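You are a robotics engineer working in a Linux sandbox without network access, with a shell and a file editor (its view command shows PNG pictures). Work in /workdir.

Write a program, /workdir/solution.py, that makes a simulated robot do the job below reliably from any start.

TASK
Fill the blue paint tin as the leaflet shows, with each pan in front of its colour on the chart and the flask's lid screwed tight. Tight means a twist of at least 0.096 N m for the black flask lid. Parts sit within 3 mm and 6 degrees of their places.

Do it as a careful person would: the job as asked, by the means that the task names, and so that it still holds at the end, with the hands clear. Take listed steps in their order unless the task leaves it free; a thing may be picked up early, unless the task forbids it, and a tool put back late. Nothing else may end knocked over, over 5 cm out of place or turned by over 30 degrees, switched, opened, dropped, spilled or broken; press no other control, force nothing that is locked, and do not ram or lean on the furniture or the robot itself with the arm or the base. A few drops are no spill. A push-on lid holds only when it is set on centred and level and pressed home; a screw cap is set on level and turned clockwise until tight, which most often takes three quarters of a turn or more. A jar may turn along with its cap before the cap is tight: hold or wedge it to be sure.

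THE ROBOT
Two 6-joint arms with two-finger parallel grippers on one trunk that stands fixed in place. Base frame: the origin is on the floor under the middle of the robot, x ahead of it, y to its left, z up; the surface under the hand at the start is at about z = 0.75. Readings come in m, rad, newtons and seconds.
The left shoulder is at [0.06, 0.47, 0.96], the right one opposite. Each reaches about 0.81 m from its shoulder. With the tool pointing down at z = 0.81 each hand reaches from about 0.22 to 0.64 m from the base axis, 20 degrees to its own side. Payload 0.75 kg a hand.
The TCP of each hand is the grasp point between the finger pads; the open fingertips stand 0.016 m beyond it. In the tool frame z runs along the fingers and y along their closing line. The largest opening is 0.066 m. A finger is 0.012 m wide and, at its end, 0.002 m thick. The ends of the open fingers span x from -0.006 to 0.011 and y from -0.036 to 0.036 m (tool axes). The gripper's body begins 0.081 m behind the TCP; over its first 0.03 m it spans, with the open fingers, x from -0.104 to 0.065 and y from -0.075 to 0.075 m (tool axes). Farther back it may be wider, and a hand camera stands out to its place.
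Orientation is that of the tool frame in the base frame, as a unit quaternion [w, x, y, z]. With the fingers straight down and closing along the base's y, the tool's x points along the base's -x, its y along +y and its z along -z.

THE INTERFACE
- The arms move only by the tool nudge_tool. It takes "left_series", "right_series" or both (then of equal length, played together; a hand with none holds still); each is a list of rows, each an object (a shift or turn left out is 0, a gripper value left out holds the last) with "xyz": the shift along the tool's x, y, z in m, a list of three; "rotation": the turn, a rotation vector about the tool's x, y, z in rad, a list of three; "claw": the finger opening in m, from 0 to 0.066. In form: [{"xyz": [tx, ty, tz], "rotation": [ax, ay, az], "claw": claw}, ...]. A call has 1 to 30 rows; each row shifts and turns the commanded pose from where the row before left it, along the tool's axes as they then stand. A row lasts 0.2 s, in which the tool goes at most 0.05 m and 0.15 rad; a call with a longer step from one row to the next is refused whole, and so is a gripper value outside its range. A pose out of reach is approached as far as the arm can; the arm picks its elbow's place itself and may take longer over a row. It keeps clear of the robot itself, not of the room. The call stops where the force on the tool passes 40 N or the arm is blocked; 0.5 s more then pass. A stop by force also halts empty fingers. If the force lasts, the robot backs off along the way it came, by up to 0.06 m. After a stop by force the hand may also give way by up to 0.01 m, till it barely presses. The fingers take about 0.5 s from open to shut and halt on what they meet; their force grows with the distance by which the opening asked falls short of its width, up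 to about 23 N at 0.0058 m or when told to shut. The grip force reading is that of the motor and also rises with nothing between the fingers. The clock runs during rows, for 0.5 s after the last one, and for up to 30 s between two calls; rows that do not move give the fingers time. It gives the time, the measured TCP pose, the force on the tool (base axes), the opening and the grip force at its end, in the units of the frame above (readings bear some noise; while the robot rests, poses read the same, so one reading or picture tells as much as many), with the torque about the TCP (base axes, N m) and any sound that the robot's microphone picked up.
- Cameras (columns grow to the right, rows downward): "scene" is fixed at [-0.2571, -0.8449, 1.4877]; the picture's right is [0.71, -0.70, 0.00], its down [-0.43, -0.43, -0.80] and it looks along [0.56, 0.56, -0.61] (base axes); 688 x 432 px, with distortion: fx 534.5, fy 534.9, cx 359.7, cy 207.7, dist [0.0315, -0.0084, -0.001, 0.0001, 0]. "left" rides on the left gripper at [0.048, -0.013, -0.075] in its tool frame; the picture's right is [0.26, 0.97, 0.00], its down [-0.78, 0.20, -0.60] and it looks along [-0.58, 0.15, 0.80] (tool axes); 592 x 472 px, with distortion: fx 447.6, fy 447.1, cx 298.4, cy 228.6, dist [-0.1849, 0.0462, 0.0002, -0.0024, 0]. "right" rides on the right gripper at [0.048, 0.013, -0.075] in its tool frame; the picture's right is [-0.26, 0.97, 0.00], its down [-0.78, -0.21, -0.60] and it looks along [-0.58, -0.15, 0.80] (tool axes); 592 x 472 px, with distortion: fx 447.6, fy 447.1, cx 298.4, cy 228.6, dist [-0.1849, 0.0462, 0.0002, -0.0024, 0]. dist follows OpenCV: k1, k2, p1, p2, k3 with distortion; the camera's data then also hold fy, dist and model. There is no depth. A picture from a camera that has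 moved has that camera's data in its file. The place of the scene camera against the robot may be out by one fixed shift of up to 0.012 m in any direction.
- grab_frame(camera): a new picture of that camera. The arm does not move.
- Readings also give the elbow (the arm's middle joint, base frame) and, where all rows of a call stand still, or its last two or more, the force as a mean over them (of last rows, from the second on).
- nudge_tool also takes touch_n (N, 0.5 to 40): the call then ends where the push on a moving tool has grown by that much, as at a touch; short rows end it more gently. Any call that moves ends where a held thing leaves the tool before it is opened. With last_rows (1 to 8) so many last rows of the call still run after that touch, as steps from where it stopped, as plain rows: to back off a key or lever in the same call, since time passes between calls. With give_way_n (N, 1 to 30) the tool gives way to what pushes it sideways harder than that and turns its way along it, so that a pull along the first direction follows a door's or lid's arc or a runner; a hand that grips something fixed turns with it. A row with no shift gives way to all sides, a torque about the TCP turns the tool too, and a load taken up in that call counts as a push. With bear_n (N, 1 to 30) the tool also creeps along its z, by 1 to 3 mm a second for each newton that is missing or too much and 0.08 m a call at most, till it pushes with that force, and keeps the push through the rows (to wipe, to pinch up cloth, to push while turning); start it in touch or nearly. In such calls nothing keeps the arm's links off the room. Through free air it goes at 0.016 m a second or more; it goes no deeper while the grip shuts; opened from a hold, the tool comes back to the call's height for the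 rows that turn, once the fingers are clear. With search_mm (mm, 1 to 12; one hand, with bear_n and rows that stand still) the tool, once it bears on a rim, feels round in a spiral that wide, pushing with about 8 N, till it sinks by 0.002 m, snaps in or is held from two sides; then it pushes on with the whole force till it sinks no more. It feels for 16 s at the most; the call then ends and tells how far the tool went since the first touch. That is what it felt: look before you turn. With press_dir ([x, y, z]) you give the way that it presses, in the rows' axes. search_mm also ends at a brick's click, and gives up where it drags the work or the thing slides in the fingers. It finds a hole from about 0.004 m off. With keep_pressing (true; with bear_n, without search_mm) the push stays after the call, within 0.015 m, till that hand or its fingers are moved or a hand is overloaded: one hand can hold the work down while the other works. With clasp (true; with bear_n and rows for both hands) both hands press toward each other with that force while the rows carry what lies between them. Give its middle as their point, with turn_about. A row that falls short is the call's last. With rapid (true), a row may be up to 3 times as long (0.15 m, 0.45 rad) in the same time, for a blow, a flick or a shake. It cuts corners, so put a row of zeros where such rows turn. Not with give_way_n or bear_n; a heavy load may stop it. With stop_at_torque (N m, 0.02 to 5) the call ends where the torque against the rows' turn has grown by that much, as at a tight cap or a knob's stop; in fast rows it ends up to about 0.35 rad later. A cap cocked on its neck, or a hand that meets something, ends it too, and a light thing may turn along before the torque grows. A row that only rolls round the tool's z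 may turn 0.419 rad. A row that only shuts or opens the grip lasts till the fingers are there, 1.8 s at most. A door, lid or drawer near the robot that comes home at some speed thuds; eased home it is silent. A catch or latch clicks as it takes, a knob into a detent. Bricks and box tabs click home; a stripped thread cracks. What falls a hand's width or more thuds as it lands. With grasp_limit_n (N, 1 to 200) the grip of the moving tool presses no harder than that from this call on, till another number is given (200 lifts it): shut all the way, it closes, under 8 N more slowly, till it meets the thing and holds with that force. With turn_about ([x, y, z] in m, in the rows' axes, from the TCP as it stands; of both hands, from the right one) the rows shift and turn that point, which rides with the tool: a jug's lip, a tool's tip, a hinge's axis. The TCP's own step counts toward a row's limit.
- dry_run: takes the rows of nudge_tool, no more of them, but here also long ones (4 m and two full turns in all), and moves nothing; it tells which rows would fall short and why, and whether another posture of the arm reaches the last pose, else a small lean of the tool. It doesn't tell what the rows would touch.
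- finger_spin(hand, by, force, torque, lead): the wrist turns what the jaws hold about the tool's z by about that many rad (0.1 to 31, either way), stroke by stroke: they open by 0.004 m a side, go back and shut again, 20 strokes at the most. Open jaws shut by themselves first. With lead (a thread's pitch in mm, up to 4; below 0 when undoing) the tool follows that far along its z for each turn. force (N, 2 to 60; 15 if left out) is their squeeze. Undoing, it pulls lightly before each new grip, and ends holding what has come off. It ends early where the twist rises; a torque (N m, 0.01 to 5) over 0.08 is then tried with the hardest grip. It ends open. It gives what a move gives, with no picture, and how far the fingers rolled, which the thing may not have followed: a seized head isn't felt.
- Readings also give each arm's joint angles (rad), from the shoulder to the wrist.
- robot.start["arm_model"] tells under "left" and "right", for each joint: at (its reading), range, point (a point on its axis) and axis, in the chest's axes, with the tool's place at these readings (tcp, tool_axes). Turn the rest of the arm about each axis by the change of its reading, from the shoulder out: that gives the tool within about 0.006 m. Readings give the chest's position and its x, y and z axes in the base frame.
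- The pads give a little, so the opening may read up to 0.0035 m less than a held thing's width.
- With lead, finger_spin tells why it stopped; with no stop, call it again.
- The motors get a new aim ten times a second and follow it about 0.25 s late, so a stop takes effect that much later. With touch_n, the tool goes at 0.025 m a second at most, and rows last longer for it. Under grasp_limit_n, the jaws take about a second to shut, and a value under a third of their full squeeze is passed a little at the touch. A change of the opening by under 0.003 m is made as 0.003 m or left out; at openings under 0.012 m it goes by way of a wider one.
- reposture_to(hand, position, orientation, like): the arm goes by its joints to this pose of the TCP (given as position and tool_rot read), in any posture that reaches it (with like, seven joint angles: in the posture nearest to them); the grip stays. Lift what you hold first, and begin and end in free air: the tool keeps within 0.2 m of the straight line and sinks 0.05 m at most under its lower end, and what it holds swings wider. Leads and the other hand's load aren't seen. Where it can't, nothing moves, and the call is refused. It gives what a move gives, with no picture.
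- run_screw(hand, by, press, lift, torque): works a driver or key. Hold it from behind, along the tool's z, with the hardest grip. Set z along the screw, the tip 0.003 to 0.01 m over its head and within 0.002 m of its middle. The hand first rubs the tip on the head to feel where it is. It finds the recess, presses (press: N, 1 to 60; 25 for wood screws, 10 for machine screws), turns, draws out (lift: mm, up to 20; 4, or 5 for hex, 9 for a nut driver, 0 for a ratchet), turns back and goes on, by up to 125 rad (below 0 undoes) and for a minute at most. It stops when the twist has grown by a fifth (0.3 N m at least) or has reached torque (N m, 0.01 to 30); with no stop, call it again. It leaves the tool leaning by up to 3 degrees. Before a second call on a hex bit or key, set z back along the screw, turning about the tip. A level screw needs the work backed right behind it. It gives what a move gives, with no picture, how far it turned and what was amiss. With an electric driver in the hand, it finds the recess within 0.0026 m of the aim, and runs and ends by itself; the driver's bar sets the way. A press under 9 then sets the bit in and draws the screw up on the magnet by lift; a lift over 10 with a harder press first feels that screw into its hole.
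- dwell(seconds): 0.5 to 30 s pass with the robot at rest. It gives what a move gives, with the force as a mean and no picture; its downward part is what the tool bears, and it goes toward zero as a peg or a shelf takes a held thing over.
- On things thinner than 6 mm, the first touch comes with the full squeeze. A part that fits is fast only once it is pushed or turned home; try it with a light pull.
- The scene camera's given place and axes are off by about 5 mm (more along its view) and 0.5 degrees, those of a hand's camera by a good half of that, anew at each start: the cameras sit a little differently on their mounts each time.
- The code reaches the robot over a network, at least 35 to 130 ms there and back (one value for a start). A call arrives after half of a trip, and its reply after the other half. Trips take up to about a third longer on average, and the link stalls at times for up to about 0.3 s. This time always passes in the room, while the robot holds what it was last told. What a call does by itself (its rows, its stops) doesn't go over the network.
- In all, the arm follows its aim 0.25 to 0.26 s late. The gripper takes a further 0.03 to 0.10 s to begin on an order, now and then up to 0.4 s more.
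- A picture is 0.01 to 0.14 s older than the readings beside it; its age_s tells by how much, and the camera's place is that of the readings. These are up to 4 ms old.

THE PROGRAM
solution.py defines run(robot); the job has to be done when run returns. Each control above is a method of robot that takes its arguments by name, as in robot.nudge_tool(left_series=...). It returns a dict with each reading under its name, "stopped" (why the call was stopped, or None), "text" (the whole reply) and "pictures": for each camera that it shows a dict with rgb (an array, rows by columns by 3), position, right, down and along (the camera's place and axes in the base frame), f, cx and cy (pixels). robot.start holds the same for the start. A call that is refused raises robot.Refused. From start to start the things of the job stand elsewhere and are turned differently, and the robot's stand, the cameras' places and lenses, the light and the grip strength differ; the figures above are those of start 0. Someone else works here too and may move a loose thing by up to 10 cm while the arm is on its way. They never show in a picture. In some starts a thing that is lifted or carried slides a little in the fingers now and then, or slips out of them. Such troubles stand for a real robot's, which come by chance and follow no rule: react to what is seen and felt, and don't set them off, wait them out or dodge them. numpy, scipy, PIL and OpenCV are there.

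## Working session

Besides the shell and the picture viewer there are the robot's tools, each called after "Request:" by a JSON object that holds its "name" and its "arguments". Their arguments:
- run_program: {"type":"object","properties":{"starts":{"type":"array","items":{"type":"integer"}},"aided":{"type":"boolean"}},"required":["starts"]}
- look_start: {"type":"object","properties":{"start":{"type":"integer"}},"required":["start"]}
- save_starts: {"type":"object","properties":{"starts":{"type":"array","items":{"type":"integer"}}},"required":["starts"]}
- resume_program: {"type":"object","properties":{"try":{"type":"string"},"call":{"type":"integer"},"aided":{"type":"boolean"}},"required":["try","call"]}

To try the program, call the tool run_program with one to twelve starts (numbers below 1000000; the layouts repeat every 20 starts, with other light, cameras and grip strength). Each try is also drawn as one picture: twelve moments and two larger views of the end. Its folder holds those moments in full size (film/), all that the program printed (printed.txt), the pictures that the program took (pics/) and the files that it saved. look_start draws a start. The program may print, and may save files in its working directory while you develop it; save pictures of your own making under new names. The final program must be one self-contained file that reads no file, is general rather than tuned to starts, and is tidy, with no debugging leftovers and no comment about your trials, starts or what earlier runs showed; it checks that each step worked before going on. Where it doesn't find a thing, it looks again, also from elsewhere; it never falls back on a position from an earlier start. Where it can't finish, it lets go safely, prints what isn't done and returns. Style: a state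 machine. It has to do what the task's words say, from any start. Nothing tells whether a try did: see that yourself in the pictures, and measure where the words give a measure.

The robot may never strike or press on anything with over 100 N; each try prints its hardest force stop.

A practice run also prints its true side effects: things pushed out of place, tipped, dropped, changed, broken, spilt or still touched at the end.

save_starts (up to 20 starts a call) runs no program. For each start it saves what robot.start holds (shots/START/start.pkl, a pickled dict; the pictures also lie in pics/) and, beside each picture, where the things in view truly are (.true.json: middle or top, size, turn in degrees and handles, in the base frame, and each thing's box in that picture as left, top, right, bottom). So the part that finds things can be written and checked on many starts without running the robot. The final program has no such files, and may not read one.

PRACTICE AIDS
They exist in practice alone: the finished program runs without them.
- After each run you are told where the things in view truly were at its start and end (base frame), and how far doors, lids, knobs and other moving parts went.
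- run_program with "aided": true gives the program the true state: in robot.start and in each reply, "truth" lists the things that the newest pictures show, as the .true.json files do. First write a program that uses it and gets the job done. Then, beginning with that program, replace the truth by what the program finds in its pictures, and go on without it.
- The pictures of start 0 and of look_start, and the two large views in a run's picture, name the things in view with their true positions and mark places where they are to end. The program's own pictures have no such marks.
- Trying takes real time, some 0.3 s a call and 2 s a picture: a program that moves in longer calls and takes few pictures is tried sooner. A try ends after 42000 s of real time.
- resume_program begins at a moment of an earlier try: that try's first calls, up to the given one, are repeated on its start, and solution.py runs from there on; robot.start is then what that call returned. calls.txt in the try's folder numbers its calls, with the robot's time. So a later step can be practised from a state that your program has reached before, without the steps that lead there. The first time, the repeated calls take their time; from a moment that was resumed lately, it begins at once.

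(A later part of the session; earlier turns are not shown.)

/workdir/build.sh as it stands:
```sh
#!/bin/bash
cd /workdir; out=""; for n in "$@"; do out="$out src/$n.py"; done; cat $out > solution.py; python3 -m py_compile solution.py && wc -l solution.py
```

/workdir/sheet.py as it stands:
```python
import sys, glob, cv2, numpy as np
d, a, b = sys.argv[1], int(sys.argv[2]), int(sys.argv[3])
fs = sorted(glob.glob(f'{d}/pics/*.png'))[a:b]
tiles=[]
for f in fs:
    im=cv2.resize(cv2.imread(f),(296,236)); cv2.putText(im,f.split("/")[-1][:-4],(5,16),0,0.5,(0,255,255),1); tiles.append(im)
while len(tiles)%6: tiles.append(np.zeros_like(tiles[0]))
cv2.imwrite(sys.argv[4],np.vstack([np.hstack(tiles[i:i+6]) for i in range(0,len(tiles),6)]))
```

View /tmp/s41.png

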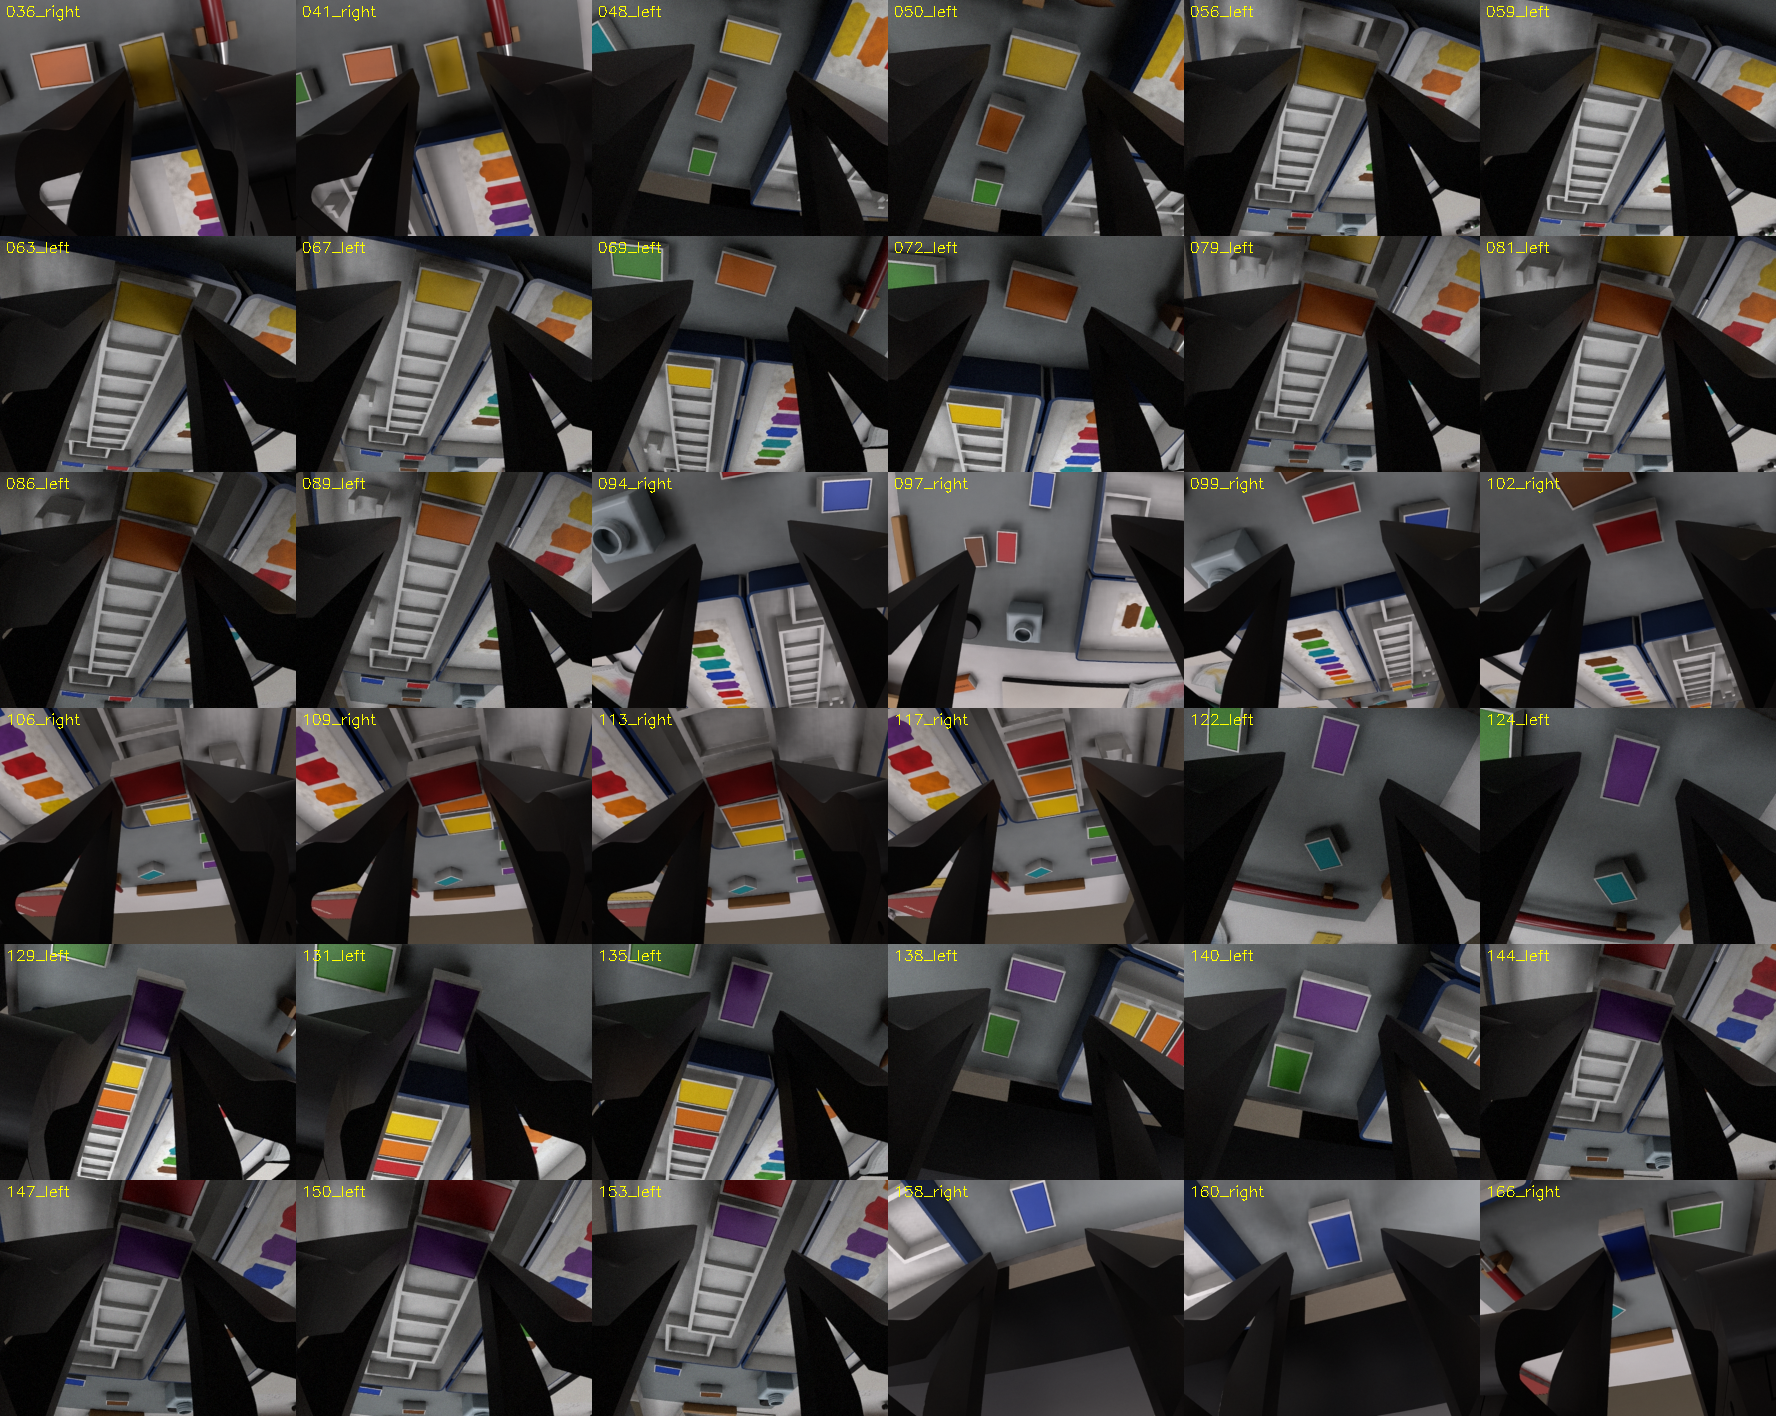

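View /tmp/s45.png

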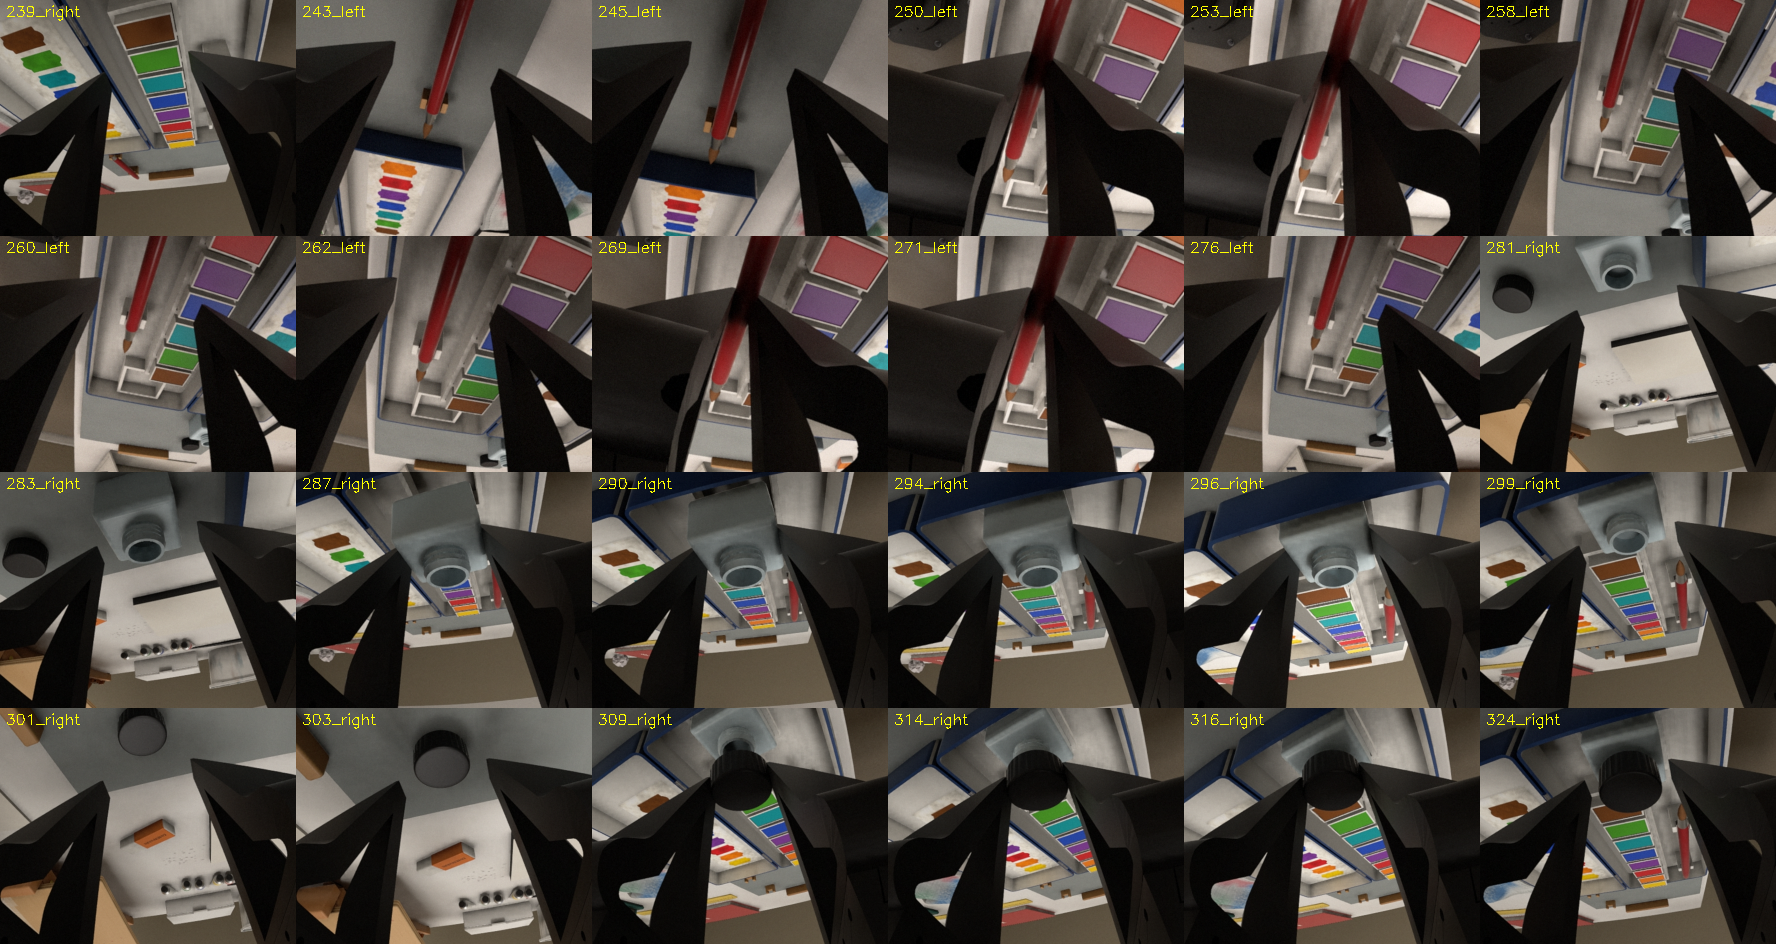

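```bash
cd /workdir && python3 sheet.py runs/027_start41 73 103 /tmp/s41.png; python3 sheet.py runs/027_start47 56 86 /tmp/s47.png
```

```text
(no output)
```

View /tmp/s41.png

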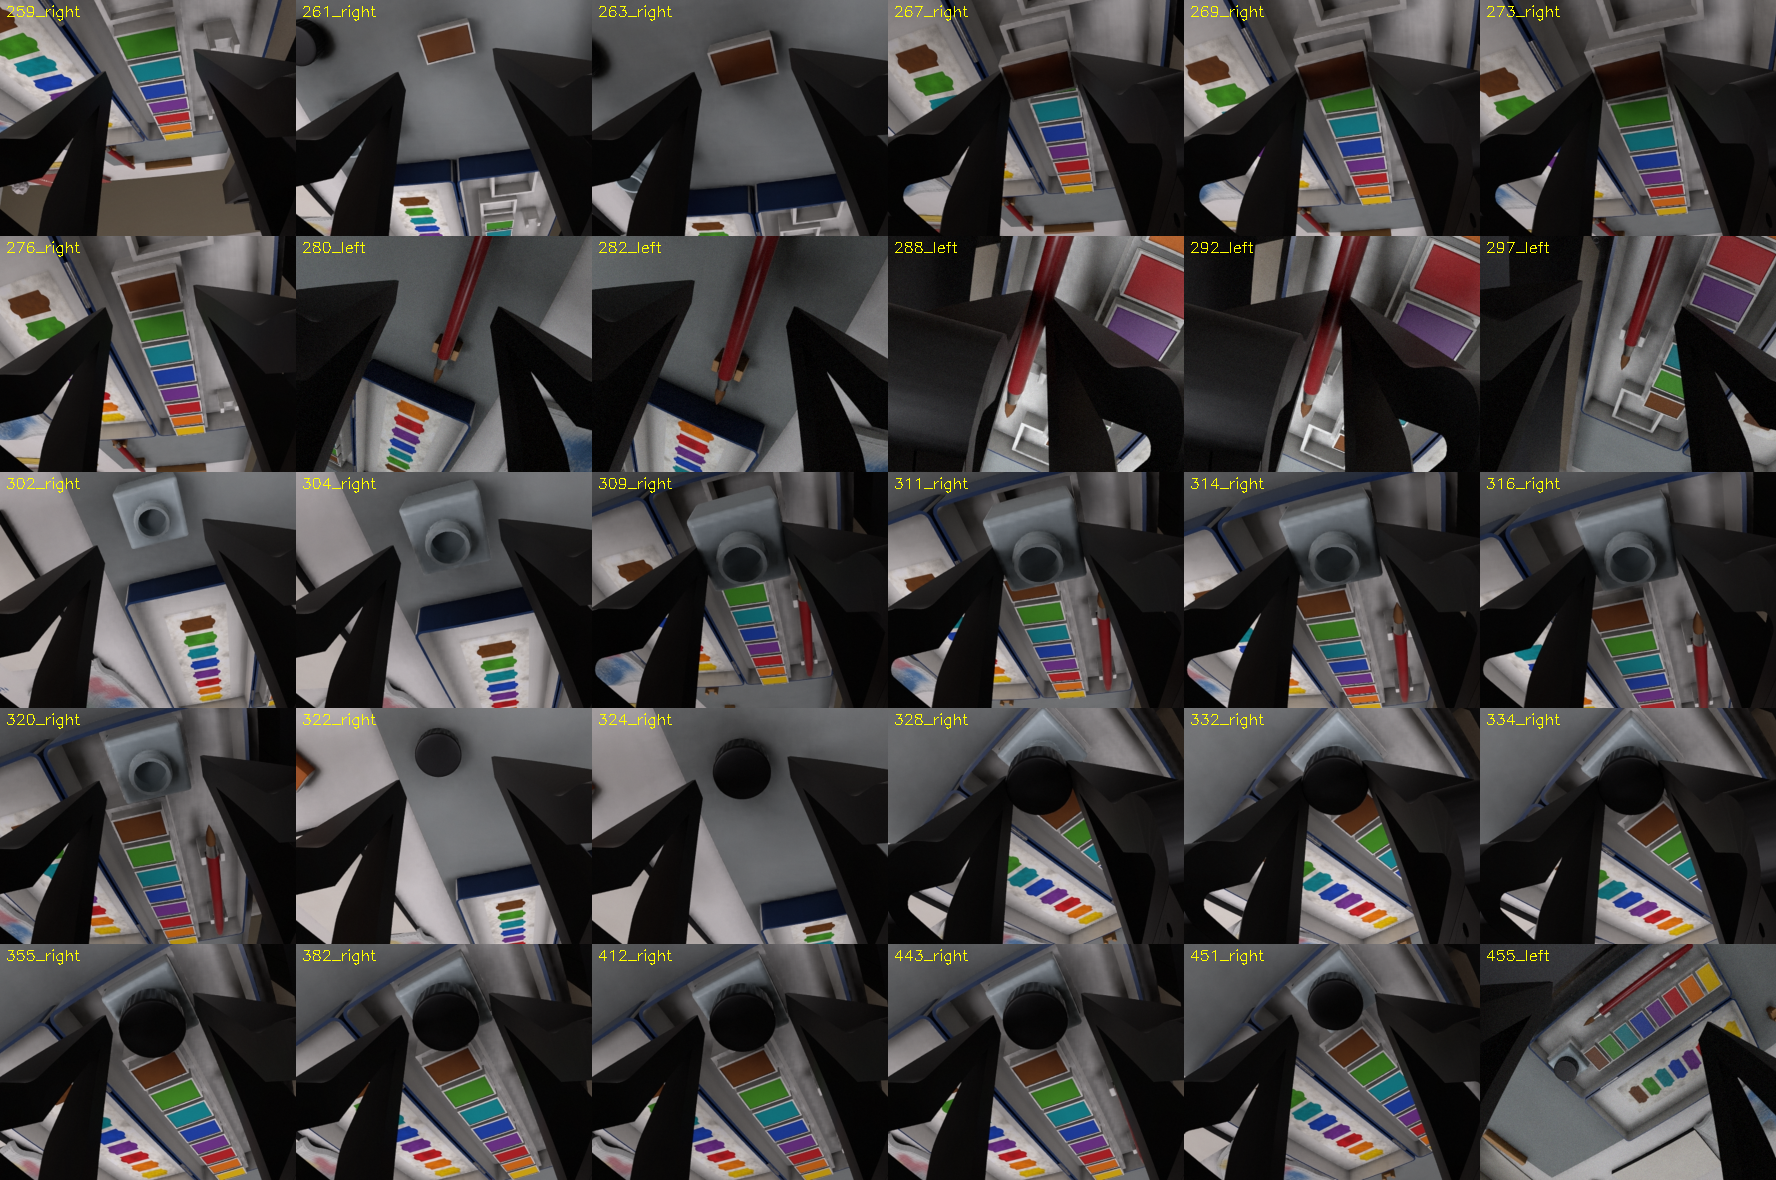

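View /tmp/s47.png

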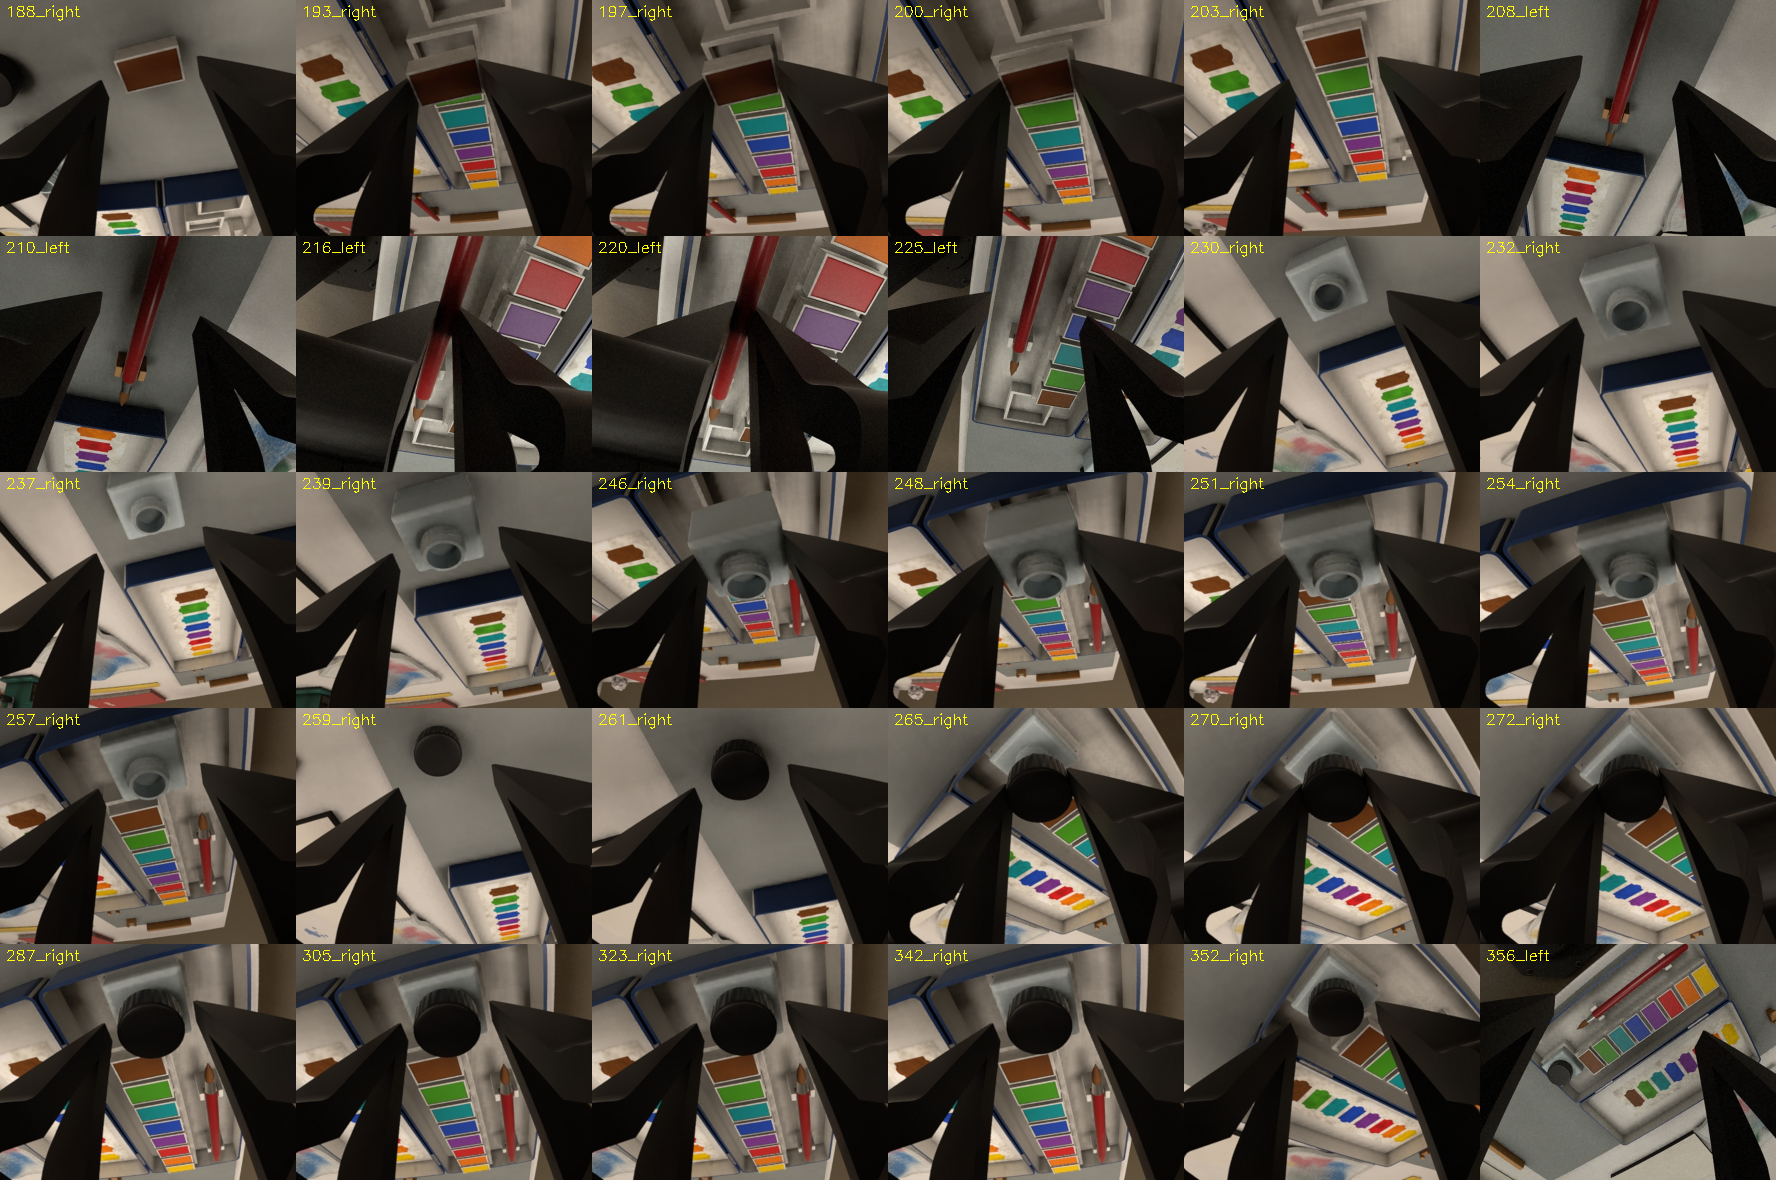

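```bash
cd /workdir && ./build.sh kin vis model arm find plan job devlog
```

```text
1768 solution.py
```

Request:
{"name": "run_program", "arguments": {"starts": [41,47]}}

```text
start 41: the program ran to its end; ended at 680 s after 412 calls; force stops 0; side effects: none; picture: runs/028_start41/film.png
truly, at the start (base frame, m): yellow paint pan middle [0.233, -0.275, 0.762], turned -85.0 degrees; orange paint pan middle [0.293, 0.115, 0.762], turned -97.0 degrees; red paint pan middle [0.293, -0.215, 0.762], turned -87.0 degrees; purple paint pan middle [0.233, 0.175, 0.762], turned -90.0 degrees; blue paint pan middle [0.233, -0.215, 0.762], turned -94.0 degrees; teal paint pan middle [0.312, 0.188, 0.762], turned -56.0 degrees; green paint pan middle [0.233, 0.115, 0.762], turned -92.0 degrees; brown paint pan middle [0.293, -0.275, 0.762], turned -84.0 degrees; red travel brush middle [0.367, 0.158, 0.77], turned -34.0 degrees; square water flask middle [0.367, -0.225, 0.774], turned -90.0 degrees; black flask lid middle [0.385, -0.292, 0.763], turned -76.0 degrees; paint tin lid middle [0.356, -0.05, 0.762], turned to 180.0 degrees (shut 0.0, open 180.0); paint parts board middle [0.305, -0.05, 0.761], turned -90.0 degrees; blue paint tin middle [0.252, -0.05, 0.769], turned -90.0 degrees; eraser middle [0.5, -0.325, 0.756], turned -65.0 degrees; paint rag middle [0.533, 0.022, 0.759], its own corners [[0.612, 0.078, 0.754], [0.626, -0.006, 0.753], [0.474, -0.073, 0.753], [0.449, 0.091, 0.754]], 80% lying open
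truly, at the end (base frame, m): yellow paint pan middle [0.267, 0.053, 0.779], turned -90.0 degrees; orange paint pan middle [0.268, 0.031, 0.779], turned -89.0 degrees; red paint pan middle [0.268, 0.008, 0.779], turned -89.0 degrees; purple paint pan middle [0.268, -0.015, 0.779], turned 91.0 degrees; blue paint pan middle [0.268, -0.037, 0.779], turned -89.0 degrees; teal paint pan middle [0.268, -0.06, 0.779], turned -89.0 degrees; green paint pan middle [0.269, -0.083, 0.779], turned 91.0 degrees; brown paint pan middle [0.269, -0.105, 0.779], turned -89.0 degrees; red travel brush middle [0.228, -0.017, 0.78], turned -178.0 degrees; square water flask middle [0.254, -0.14, 0.778], turned 0.0 degrees; black flask lid middle [0.254, -0.14, 0.794], turned -106.0 degrees; paint tin leaflet middle [0.324, -0.606, 0.883], turned -98.0 degrees; eraser middle [0.5, -0.325, 0.756], turned -65.0 degrees
truly, parts that move: paint tin lid turns from 0 (shut) to 180 (open) degrees: 180 at the start, 180 to 180 on the way, 180 at the end
Trouble: the blue pan is not where it was
Trouble: the brush does not sit in its place

start 47: the program ran to its end; ended at 565 s after 348 calls; force stops 0; side effects: none; picture: runs/028_start47/film.png
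truly, at the start (base frame, m): yellow paint pan middle [0.336, -0.141, 0.762], turned 139.0 degrees; orange paint pan middle [0.393, 0.265, 0.762], turned -97.0 degrees; red paint pan middle [0.393, -0.065, 0.762], turned -87.0 degrees; purple paint pan middle [0.333, 0.325, 0.762], turned -90.0 degrees; blue paint pan middle [0.333, -0.065, 0.762], turned -94.0 degrees; teal paint pan middle [0.393, 0.325, 0.762], turned -82.0 degrees; green paint pan middle [0.325, 0.257, 0.762], turned -43.0 degrees; brown paint pan middle [0.393, -0.125, 0.762], turned -84.0 degrees; red travel brush middle [0.467, 0.308, 0.77], turned -33.0 degrees; square water flask middle [0.467, -0.075, 0.774], turned -90.0 degrees; black flask lid middle [0.478, -0.132, 0.763], turned -12.0 degrees; blue paint tin middle [0.352, 0.1, 0.769], turned -90.0 degrees; paint parts board middle [0.405, 0.1, 0.761], turned -90.0 degrees; paint tin lid middle [0.456, 0.1, 0.762], turned to 180.0 degrees (shut 0.0, open 180.0); eraser middle [0.6, -0.175, 0.756], turned -65.0 degrees; watercolour block middle [0.64, -0.015, 0.754], turned -90.0 degrees
truly, at the end (base frame, m): yellow paint pan middle [0.366, 0.202, 0.779], turned 90.0 degrees; orange paint pan middle [0.366, 0.179, 0.779], turned 90.0 degrees; red paint pan middle [0.366, 0.157, 0.779], turned -90.0 degrees; purple paint pan middle [0.366, 0.134, 0.779], turned -90.0 degrees; blue paint pan middle [0.366, 0.111, 0.779], turned -90.0 degrees; teal paint pan middle [0.366, 0.089, 0.779], turned -90.0 degrees; green paint pan middle [0.366, 0.066, 0.779], turned -90.0 degrees; brown paint pan middle [0.366, 0.043, 0.779], turned -90.0 degrees; red travel brush middle [0.326, 0.131, 0.78], turned -179.0 degrees; square water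 flask middle [0.351, 0.009, 0.778], turned -1.0 degrees; black flask lid middle [0.351, 0.009, 0.794], turned -43.0 degrees; paint tin leaflet middle [0.435, -0.487, 0.883], turned -86.0 degrees
truly, parts that move: paint tin lid turns from 0 (shut) to 180 (open) degrees: 180 at the start, 180 to 180 on the way, 180 at the end
Trouble: the brush does not sit in its place
```

```bash
cd /workdir && cp final_a.py solution.py; for s in 41 47; do echo == $s; grep -n -A75 'PLAN brush' runs/028_start$s/trace.txt | head -120 | cut -c1-170 | grep -v 'seen' | head -75; grep 'twists' runs/028_start$s/trace.txt; done
```

```text
== 41
361:PLAN brush left cost 4.0 tilt 17 final
362-PICK brush
363-   look 73 left True [ 0.8  0.1 -0.9  0.8 -2.5 -0.5] t 401.4
364-     fit brush 1.0 [117.1 207.2  15.2   0.5  -0.   -0.2]
365-     fit brush 1.0 [117.  207.1  14.6   0.   -0.   -0.1]
367-     move 10 [-0.7  1.1 -0.4  3.7 -0.9 -1.7] q3 1.53
368-   look 74 left True [ 0.2 -0.1  0.2 -1.  -0.7  0.8] t 403.3
369-     fit brush 0.99 [117.  207.5  15.2   0.5   0.   -0.1]
370-     fit brush 0.99 [117.  207.4  14.6   0.    0.   -0.1]
371-     move 10 [-1.6  2.1 -1.4  9.1  4.2 -3.6] q3 1.53
372-     move 10 [ 0.1  0.3 -0.6 -0.5 -3.7 -4.5] q3 1.53
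373-     gap 7.9 held [ 0.2  0.2  0.7  0.1  0.  -0. ]
374-CARRY brush
375-   look 75 left True [0.5 0.8 0.2 1.1 0.4 2.4] t 411.6
376-     fit brush 1.0 [-25.6  31.7  42.8   0.2   0.    0.3]
377-     fit brush 1.0 [-25.6  32.1  42.9  -0.2   0.    0.4]
378-LAY_IN brush
379-     move 8 [-0.2 -0.9  0.2  0.7  1.1  2.8] q3 1.16
380-     move 8 [ 0.6 -1.   0.5 -0.6 -0.1  0.4] q3 1.16
381-     move 8 [-0.   0.4 -0.5  0.9  0.3  0.9] q3 1.17
382-   look 76 left True [ 0.1 -0.1 -0.2 -0.2  0.2  0.8] t 415.7
383-     fit brush 1.0 [-24.9  30.3  31.9   0.    0.    0.1]
384-     fit brush 1.0 [-24.9  30.6  32.2  -0.    0.    0.2]
385-     move 2 [ 0.5 -2.4  0.9 -5.8  2.2  2.1] q3 1.16
386-RELEASE brush
387-   look 77 left True [ 0.4 -0.4  0.1 -1.1 -1.2 -0.1] t 422.0
388-     fit brush 1.0 [-24.6  26.2  23.4   0.1  -0.   -0. ]
389-     fit brush 1.0 [-24.5  27.   24.4   0.   -0.   -0. ]
390-Trouble: the brush does not sit in its place
391-RECOVER brush
392:PLAN brush left cost 8.3 tilt 20 final
393-PICK brush
394-   look 78 left True [ 0.3  0.2  0.1 -0.2 -0.7  0.7] t 423.8
395-     fit brush 1.0 [-24.6  25.8  23.6   0.4   0.   -0.1]
396-     fit brush 1.0 [-24.5  26.9  24.5   0.   -0.   -0.1]
398-     move 10 [-0.8  0.2  1.2 -2.1  4.3 -5.1] q3 1.36
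399-   look 79 left True [-0.1 -0.  -0.4  0.1 -0.3 -0.3] t 426.0
400-     fit brush 0.97 [-24.7  25.5  23.7   0.4  -0.   -0.1]
401-     fit brush 0.96 [-24.6  26.8  24.4   0.   -0.   -0.1]
402-     move 10 [-0.6  0.9 -0.5 -2.2  1.1  2.3] q3 1.38
403-     move 10 [-0.3  0.5 -1.3  0.8  4.2  3.2] q3 1.37
404-     move 10 [ 1.2 -1.4  0.6 -4.9 -1.3  2.1] q3 1.36
405-     gap 7.9 held [-0.2  1.1 -0.6  0.1 -0.  -0. ]
406-CARRY brush
407-   look 80 left True [-0.2  0.   0.   0.2  0.2  0.1] t 433.7
408-     fit brush 0.98 [-26.5  29.4  44.7   0.   -0.1   0.2]
409-     fit brush 0.98 [-26.5  29.1  44.9   0.6  -0.1   0.1]
410-LAY_IN brush
411-     move 8 [-0.9  0.5 -0.3  1.7  2.4  2.1] q3 1.38
412-     move 8 [-0.7  0.5 -0.5 -0.3  0.4 -2.1] q3 1.38
413-     move 8 [-0.6  0.4 -0.5 -0.5  0.4 -0.7] q3 1.38
414-   look 81 left True [-0.2 -0.1  0.  -0.1 -0.4 -0.3] t 437.8
415-     fit brush 1.0 [-25.7  30.3  32.1  -0.   -0.    0. ]
416-     fit brush 1.0 [-25.7  30.4  32.2   0.   -0.    0. ]
417-     move 2 [-0.2  0.5  1.4  0.4 -1.6 -4.8] q3 1.38
418-RELEASE brush
419-   look 82 left True [-0.2 -0.1  0.1  0.  -0.2 -1.1] t 444.3
420-     fit brush 1.0 [-25.   29.1  23.2   0.1   0.   -0.3]
421-     fit brush 1.0 [-24.9  30.3  24.4   0.   -0.   -0.3]
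422-PLAN flask right cost 0.0 tilt 0 final
423-PICK flask
424-   look 83 right False [0. 0. 0. 0. 0. 0.] t 456.6
425-     fit flask 1.0 [ 114.6 -174.5    0.1    0.1   -0.2  -90.1]
427-     move 10 [ 0.8 -1.4  0.4 -6.   0.8  3. ] q3 1.89
428-   look 84 right False [0. 0. 0. 0. 0. 0.] t 458.5
429-     fit flask 1.0 [ 114.3 -174.3    0.3    0.1   -0.2  -89.9]
430-     move 10 [ 2.2 -1.   0.7 -5.2  2.   1.1] q3 1.89
431-     move 10 [ 1.4  0.4  0.6 -0.4  3.9 -1.6] q3 1.89
432-     move 10 [1.4 0.9 0.5 0.3 2.4 0.1] q3 1.89
433-     gap 35.0 held [-0.  -1.6 -0.6  0.1 -0.   0. ]
434-CARRY flask
435-   look 85 right True [ 0.   0.1 -0.   0.6  0.2  2.9] t 469.1
436-     fit flask 0.98 [  3.4 -90.   41.1   3.9  -4.2  -0.1]
437-     fit flask 0.98 [  3.4 -90.   41.1   3.9  -4.2  -0.1]
438-INSERT flask
     twists [ 9. 22. 10. 14. 23.  8.  9. 10. 23. 16. 22. 15. 23. 13.] 19 [  1.1 -90.7  34.3  -0.5  -0.7 165.6]
     twists [11. 10. 12. 11. 10. 12. 17. 14. 22. 12. 16. 12. 13. 25.] 33 [  1.3 -90.4  31.2  -0.4  -0.6 166. ]
     twists [20. 20.  7.  9. 22.  9. 23. 13. 25.  7. 23. 16. 26. 22.] 59 [  1.6 -89.4  31.5  -0.5  -1.3 166.5]
     twists [21. 26. 23. 11.  9. 18. 28. 22.  9. 23. 12. 25. 13. 18.] 83 [  1.3 -90.4  31.2  -0.5  -0.7 176.8]
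     twists [18. 28. 22.  9. 23. 12. 25. 13. 18. 35. 25. 30. 33. 34.] 88 [  0.1 -92.3  30.9   0.1  -0.2 -37.2]
== 47
300:PLAN brush left cost 0.0 tilt 0 final
301-PICK brush
302-   look 59 left True [-0.2 -0.5 -0.1  0.   0.8  0.2] t 299.4
303-     fit brush 1.0 [116.4 207.6  16.1   0.5   0.    0.1]
304-     fit brush 1.0 [116.5 206.8  14.6   0.    0.    0. ]
306-     move 10 [-0.2 -1.2  0.9  0.2 -0.7  0.5] q3 1.69
307-   look 60 left True [-0.1  0.  -0.3 -1.   0.2 -0.2] t 301.5
308-     fit brush 1.0 [116.4 207.4  15.6   0.7   0.    0.1]
309-     fit brush 0.96 [116.5 207.   14.6   0.    0.   -0. ]
310-     move 10 [ 0.4 -0.4  0.  -0.6  0.8  1.5] q3 1.69
311-     gap 7.9 held [-0.   0.5  0.5  0.1  0.   0. ]
312-CARRY brush
313-   look 61 left True [ 0.4  0.3 -0.2 -0.1  0.2  1.2] t 308.6
314-     fit brush 1.0 [-26.8  34.3  41.4   0.4   0.6  -0. ]
315-     fit brush 1.0 [-26.8  34.1  41.6   0.8   0.6   0. ]
316-LAY_IN brush
317-     move 8 [ 0.8  0.2  0.2  0.5  0.6 -2.7] q3 1.72
318-   look 62 left True [ 0.1  0.1 -0.  -0.2 -0.   0.4] t 310.2
319-     fit brush 1.0 [-24.2  30.2  32.7   0.1   0.   -0. ]
320-     fit brush 1.0 [-24.2  30.1  32.8   0.2   0.   -0. ]
321-     move 2 [ 0.2 -1.   1.2 -0.3 -2.4  1.8] q3 1.72
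322-RELEASE brush
323-   look 63 left True [-0.2  0.1 -0.4  0.2  0.3  0.6] t 316.6
324-     fit brush 1.0 [-24.7  27.7  24.3   0.3  -0.    0.1]
325-     fit brush 1.0 [-24.7  28.   24.5   0.   -0.    0.1]
326-Trouble: the brush does not sit in its place
327-RECOVER brush
328:PLAN brush left cost 0.8 tilt 10 final
329-PICK brush
330-   look 64 left True [ 0.   0.1 -0.   0.2  0.1  0.2] t 318.2
331-     fit brush 1.0 [-24.7  26.9  23.5   0.5  -0.    0.1]
332-     fit brush 1.0 [-24.7  28.2  24.5   0.    0.    0. ]
334-     move 10 [ 0.1  0.1  0.1 -2.7 -3.   7.6] q3 1.85
335-   look 65 left True [-0.1 -0.2 -0.1 -0.3  0.1  0.7] t 320.2
336-     fit brush 1.0 [-24.7  27.6  24.6   0.9  -0.    0.1]
337-     fit brush 0.99 [-24.7  28.3  24.5   0.   -0.   -0.1]
338-     move 10 [-0.5 -0.8 -0.6 -4.2 -0.6 -3.5] q3 1.85
339-     gap 7.9 held [-0.   0.1  0.6  0.1  0.   0. ]
340-CARRY brush
341-   look 66 left True [ 0.1 -0.   0.  -0.2 -0.3 -0.1] t 325.4
342-     fit brush 0.74 [-25.1  31.1  44.3  -0.1   0.3   0.2]
343-     fit brush 0.72 [-25.2  29.8  44.5  -1.4   0.3   0.1]
344-LAY_IN brush
345-     move 8 [ 0.3  1.1 -0.4  2.6  4.9  5.4] q3 1.85
346-     move 8 [ 1.1 -0.2 -0.4 -0.9 -1.5  2.2] q3 1.85
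347-     move 8 [ 1.2  0.1  0.2 -2.2 -1.7  3.2] q3 1.85
348-   look 67 left True [-0.  -0.  -0.  -0.1  0.  -0.2] t 329.5
349-     fit brush 0.78 [-23.8  30.1  32.7  -0.2  -0.1   0.1]
350-     fit brush 0.76 [-23.8  30.6  32.7  -0.7  -0.1   0. ]
351-     move 2 [ 0.1  0.5  0.5 -3.5  1.2 -3.8] q3 1.85
352-RELEASE brush
353-   look 68 left True [-0.1  0.1  0.  -0.4 -0.1  0.7] t 335.9
354-     fit brush 1.0 [-24.8  28.7  23.7   0.3  -0.   -0.1]
355-     fit brush 1.0 [-24.9  29.6  24.5   0.   -0.   -0.1]
356-PLAN flask right cost 0.2 tilt 5 final
357-PICK flask
358-   look 69 right True [-1.7  0.1 -1.6 -2.7  2.8 -0.9] t 348.5
359-     fit flask 0.0 None
361-PLAN flask right cost 0.3 tilt 5 final
362-PICK flask
363-   look 70 right False [0. 0. 0. 0. 0. 0.] t 353.0
364-     fit flask 1.0 [ 116.9 -174.5    1.9    0.5   -0.2  -90.2]
366-     move 10 [ 0.3 -0.1  1.7 -1.3  3.8  4.9] q3 0.94
367-   look 71 right False [0. 0. 0. 0. 0. 0.] t 354.9
368-     fit flask 1.0 [ 117.2 -174.6    2.     0.6   -0.2  -90.1]
369-     move 10 [-0.5 -1.1  2.8  0.1 -2.1 -5.6] q3 0.97
370-     move 10 [-0.5  0.3  0.9  0.8  2.   1.4] q3 0.96
371-     gap 34.9 held [ 0.   0.1 -1.1  0.  -0.  -0. ]
372-CARRY flask
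373-   look 72 right True [ 0.9  0.5  0.7  2.1 -1.7  3.2] t 364.1
374-     fit flask 0.95 [  2.3 -89.7  42.4   4.9  -4.1   0.4]
375-     fit flask 0.94 [  2.3 -89.7  42.4   4.9  -4.1   0.4]
376-INSERT flask
377-     move 8 [-0.2 -0.9  0.6 -0.6 -1.1 -6.5] q3 1.19
378-   look 73 right True [ 0.3  0.   0.2  0.6 -0.6 -0.1] t 365.9
     twists [15. 11. 15. 12. 14. 14. 11. 16. 14. 13.] 10 [   0.1  -91.3   35.3    0.1    0.5 -179.6]
     twists [14. 13.  9. 11.  6.  9. 14. 14. 14. 15. 13. 17. 14. 10.] 22 [   1.1  -90.3   32.4    0.6    0.6 -179.4]
     twists [14. 10. 10. 11. 13. 17. 16. 18. 13. 14. 15.  6. 17. 17.] 34 [   0.6  -90.1   32.     0.3    0.7 -179. ]
     twists [17. 17.  9. 11.  8. 11. 16. 12. 13. 10. 13. 15. 16. 12.] 46 [   0.5  -90.2   32.     0.3    0.7 -178.8]
     twists [12. 13. 10. 13. 15. 16. 12. 20. 21. 22. 25. 26. 42. 36.] 53 [  0.1 -91.9  31.6   0.1  -0.1 -43.1]
```

```bash
cd /workdir && grep -l 'held back' runs/02[0-8]*/printed.txt; grep -c 'brush does not sit' runs/02[0-8]*/printed.txt | grep -v ':0'; for s in 41 47; do grep -A22 'PLAN flask right\|PLAN flask left' runs/028_start$s/trace.txt | cut -c1-150; done
```

```text
runs/023_start25/printed.txt
runs/024_start27/printed.txt
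runs/025_start0/printed.txt
runs/025_start9/printed.txt
runs/027_start41/printed.txt
runs/027_start47/printed.txt
runs/023_start16/printed.txt:1
runs/027_start45/printed.txt:1
runs/028_start41/printed.txt:1
runs/028_start47/printed.txt:1
PLAN flask right cost 0.0 tilt 0 final
PICK flask
   look 83 right False [0. 0. 0. 0. 0. 0.] t 456.6
     fit flask 1.0 [ 114.6 -174.5    0.1    0.1   -0.2  -90.1]
     seen []
     move 10 [ 0.8 -1.4  0.4 -6.   0.8  3. ] q3 1.89
   look 84 right False [0. 0. 0. 0. 0. 0.] t 458.5
     fit flask 1.0 [ 114.3 -174.3    0.3    0.1   -0.2  -89.9]
     move 10 [ 2.2 -1.   0.7 -5.2  2.   1.1] q3 1.89
     move 10 [ 1.4  0.4  0.6 -0.4  3.9 -1.6] q3 1.89
     move 10 [1.4 0.9 0.5 0.3 2.4 0.1] q3 1.89
     gap 35.0 held [-0.  -1.6 -0.6  0.1 -0.   0. ]
CARRY flask
   look 85 right True [ 0.   0.1 -0.   0.6  0.2  2.9] t 469.1
     fit flask 0.98 [  3.4 -90.   41.1   3.9  -4.2  -0.1]
     fit flask 0.98 [  3.4 -90.   41.1   3.9  -4.2  -0.1]
INSERT flask
     move 8 [ 1.2  0.8  0.5  1.4 -4.3 -1.1] q3 2.03
     move 8 [ 0.  -0.4  0.2 -4.3  1.3  6. ] q3 2.03
   look 86 right True [-0.2 -0.1 -0.1  0.1  0.3 -0.4] t 472.2
     fit flask 0.92 [  1.5 -91.6  21.9   3.5  -3.7   0.5]
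     fit flask 0.92 [  1.5 -91.6  21.9   3.5  -3.7   0.5]
     move 2 [ 0.3  1.   0.9  2.3 -1.3  2.4] q3 2.03
PLAN flask right cost 0.2 tilt 5 final
PICK flask
   look 69 right True [-1.7  0.1 -1.6 -2.7  2.8 -0.9] t 348.5
     fit flask 0.0 None
     seen [('flask', [117, -175, 0])]
PLAN flask right cost 0.3 tilt 5 final
PICK flask
   look 70 right False [0. 0. 0. 0. 0. 0.] t 353.0
     fit flask 1.0 [ 116.9 -174.5    1.9    0.5   -0.2  -90.2]
     seen []
     move 10 [ 0.3 -0.1  1.7 -1.3  3.8  4.9] q3 0.94
   look 71 right False [0. 0. 0. 0. 0. 0.] t 354.9
     fit flask 1.0 [ 117.2 -174.6    2.     0.6   -0.2  -90.1]
     move 10 [-0.5 -1.1  2.8  0.1 -2.1 -5.6] q3 0.97
     move 10 [-0.5  0.3  0.9  0.8  2.   1.4] q3 0.96
     gap 34.9 held [ 0.   0.1 -1.1  0.  -0.  -0. ]
CARRY flask
   look 72 right True [ 0.9  0.5  0.7  2.1 -1.7  3.2] t 364.1
     fit flask 0.95 [  2.3 -89.7  42.4   4.9  -4.1   0.4]
     fit flask 0.94 [  2.3 -89.7  42.4   4.9  -4.1   0.4]
INSERT flask
     move 8 [-0.2 -0.9  0.6 -0.6 -1.1 -6.5] q3 1.19
   look 73 right True [ 0.3  0.   0.2  0.6 -0.6 -0.1] t 365.9
     fit flask 0.96 [  1.8 -91.9  22.7   3.8  -3.9  -0.4]
     fit flask 0.96 [  1.8 -91.9  22.7   3.8  -3.9  -0.4]
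     move 2 [-0.2 -0.8  0.6 -3.3  1.3 -6.9] q3 1.19
     move 1.5 [ 0.7  1.3  2.2  5.6 -4.3  1. ] q3 1.19
   look 74 right True [ 0.4  0.2 -0.1  0.1  0.3  0.8] t 371.5
```

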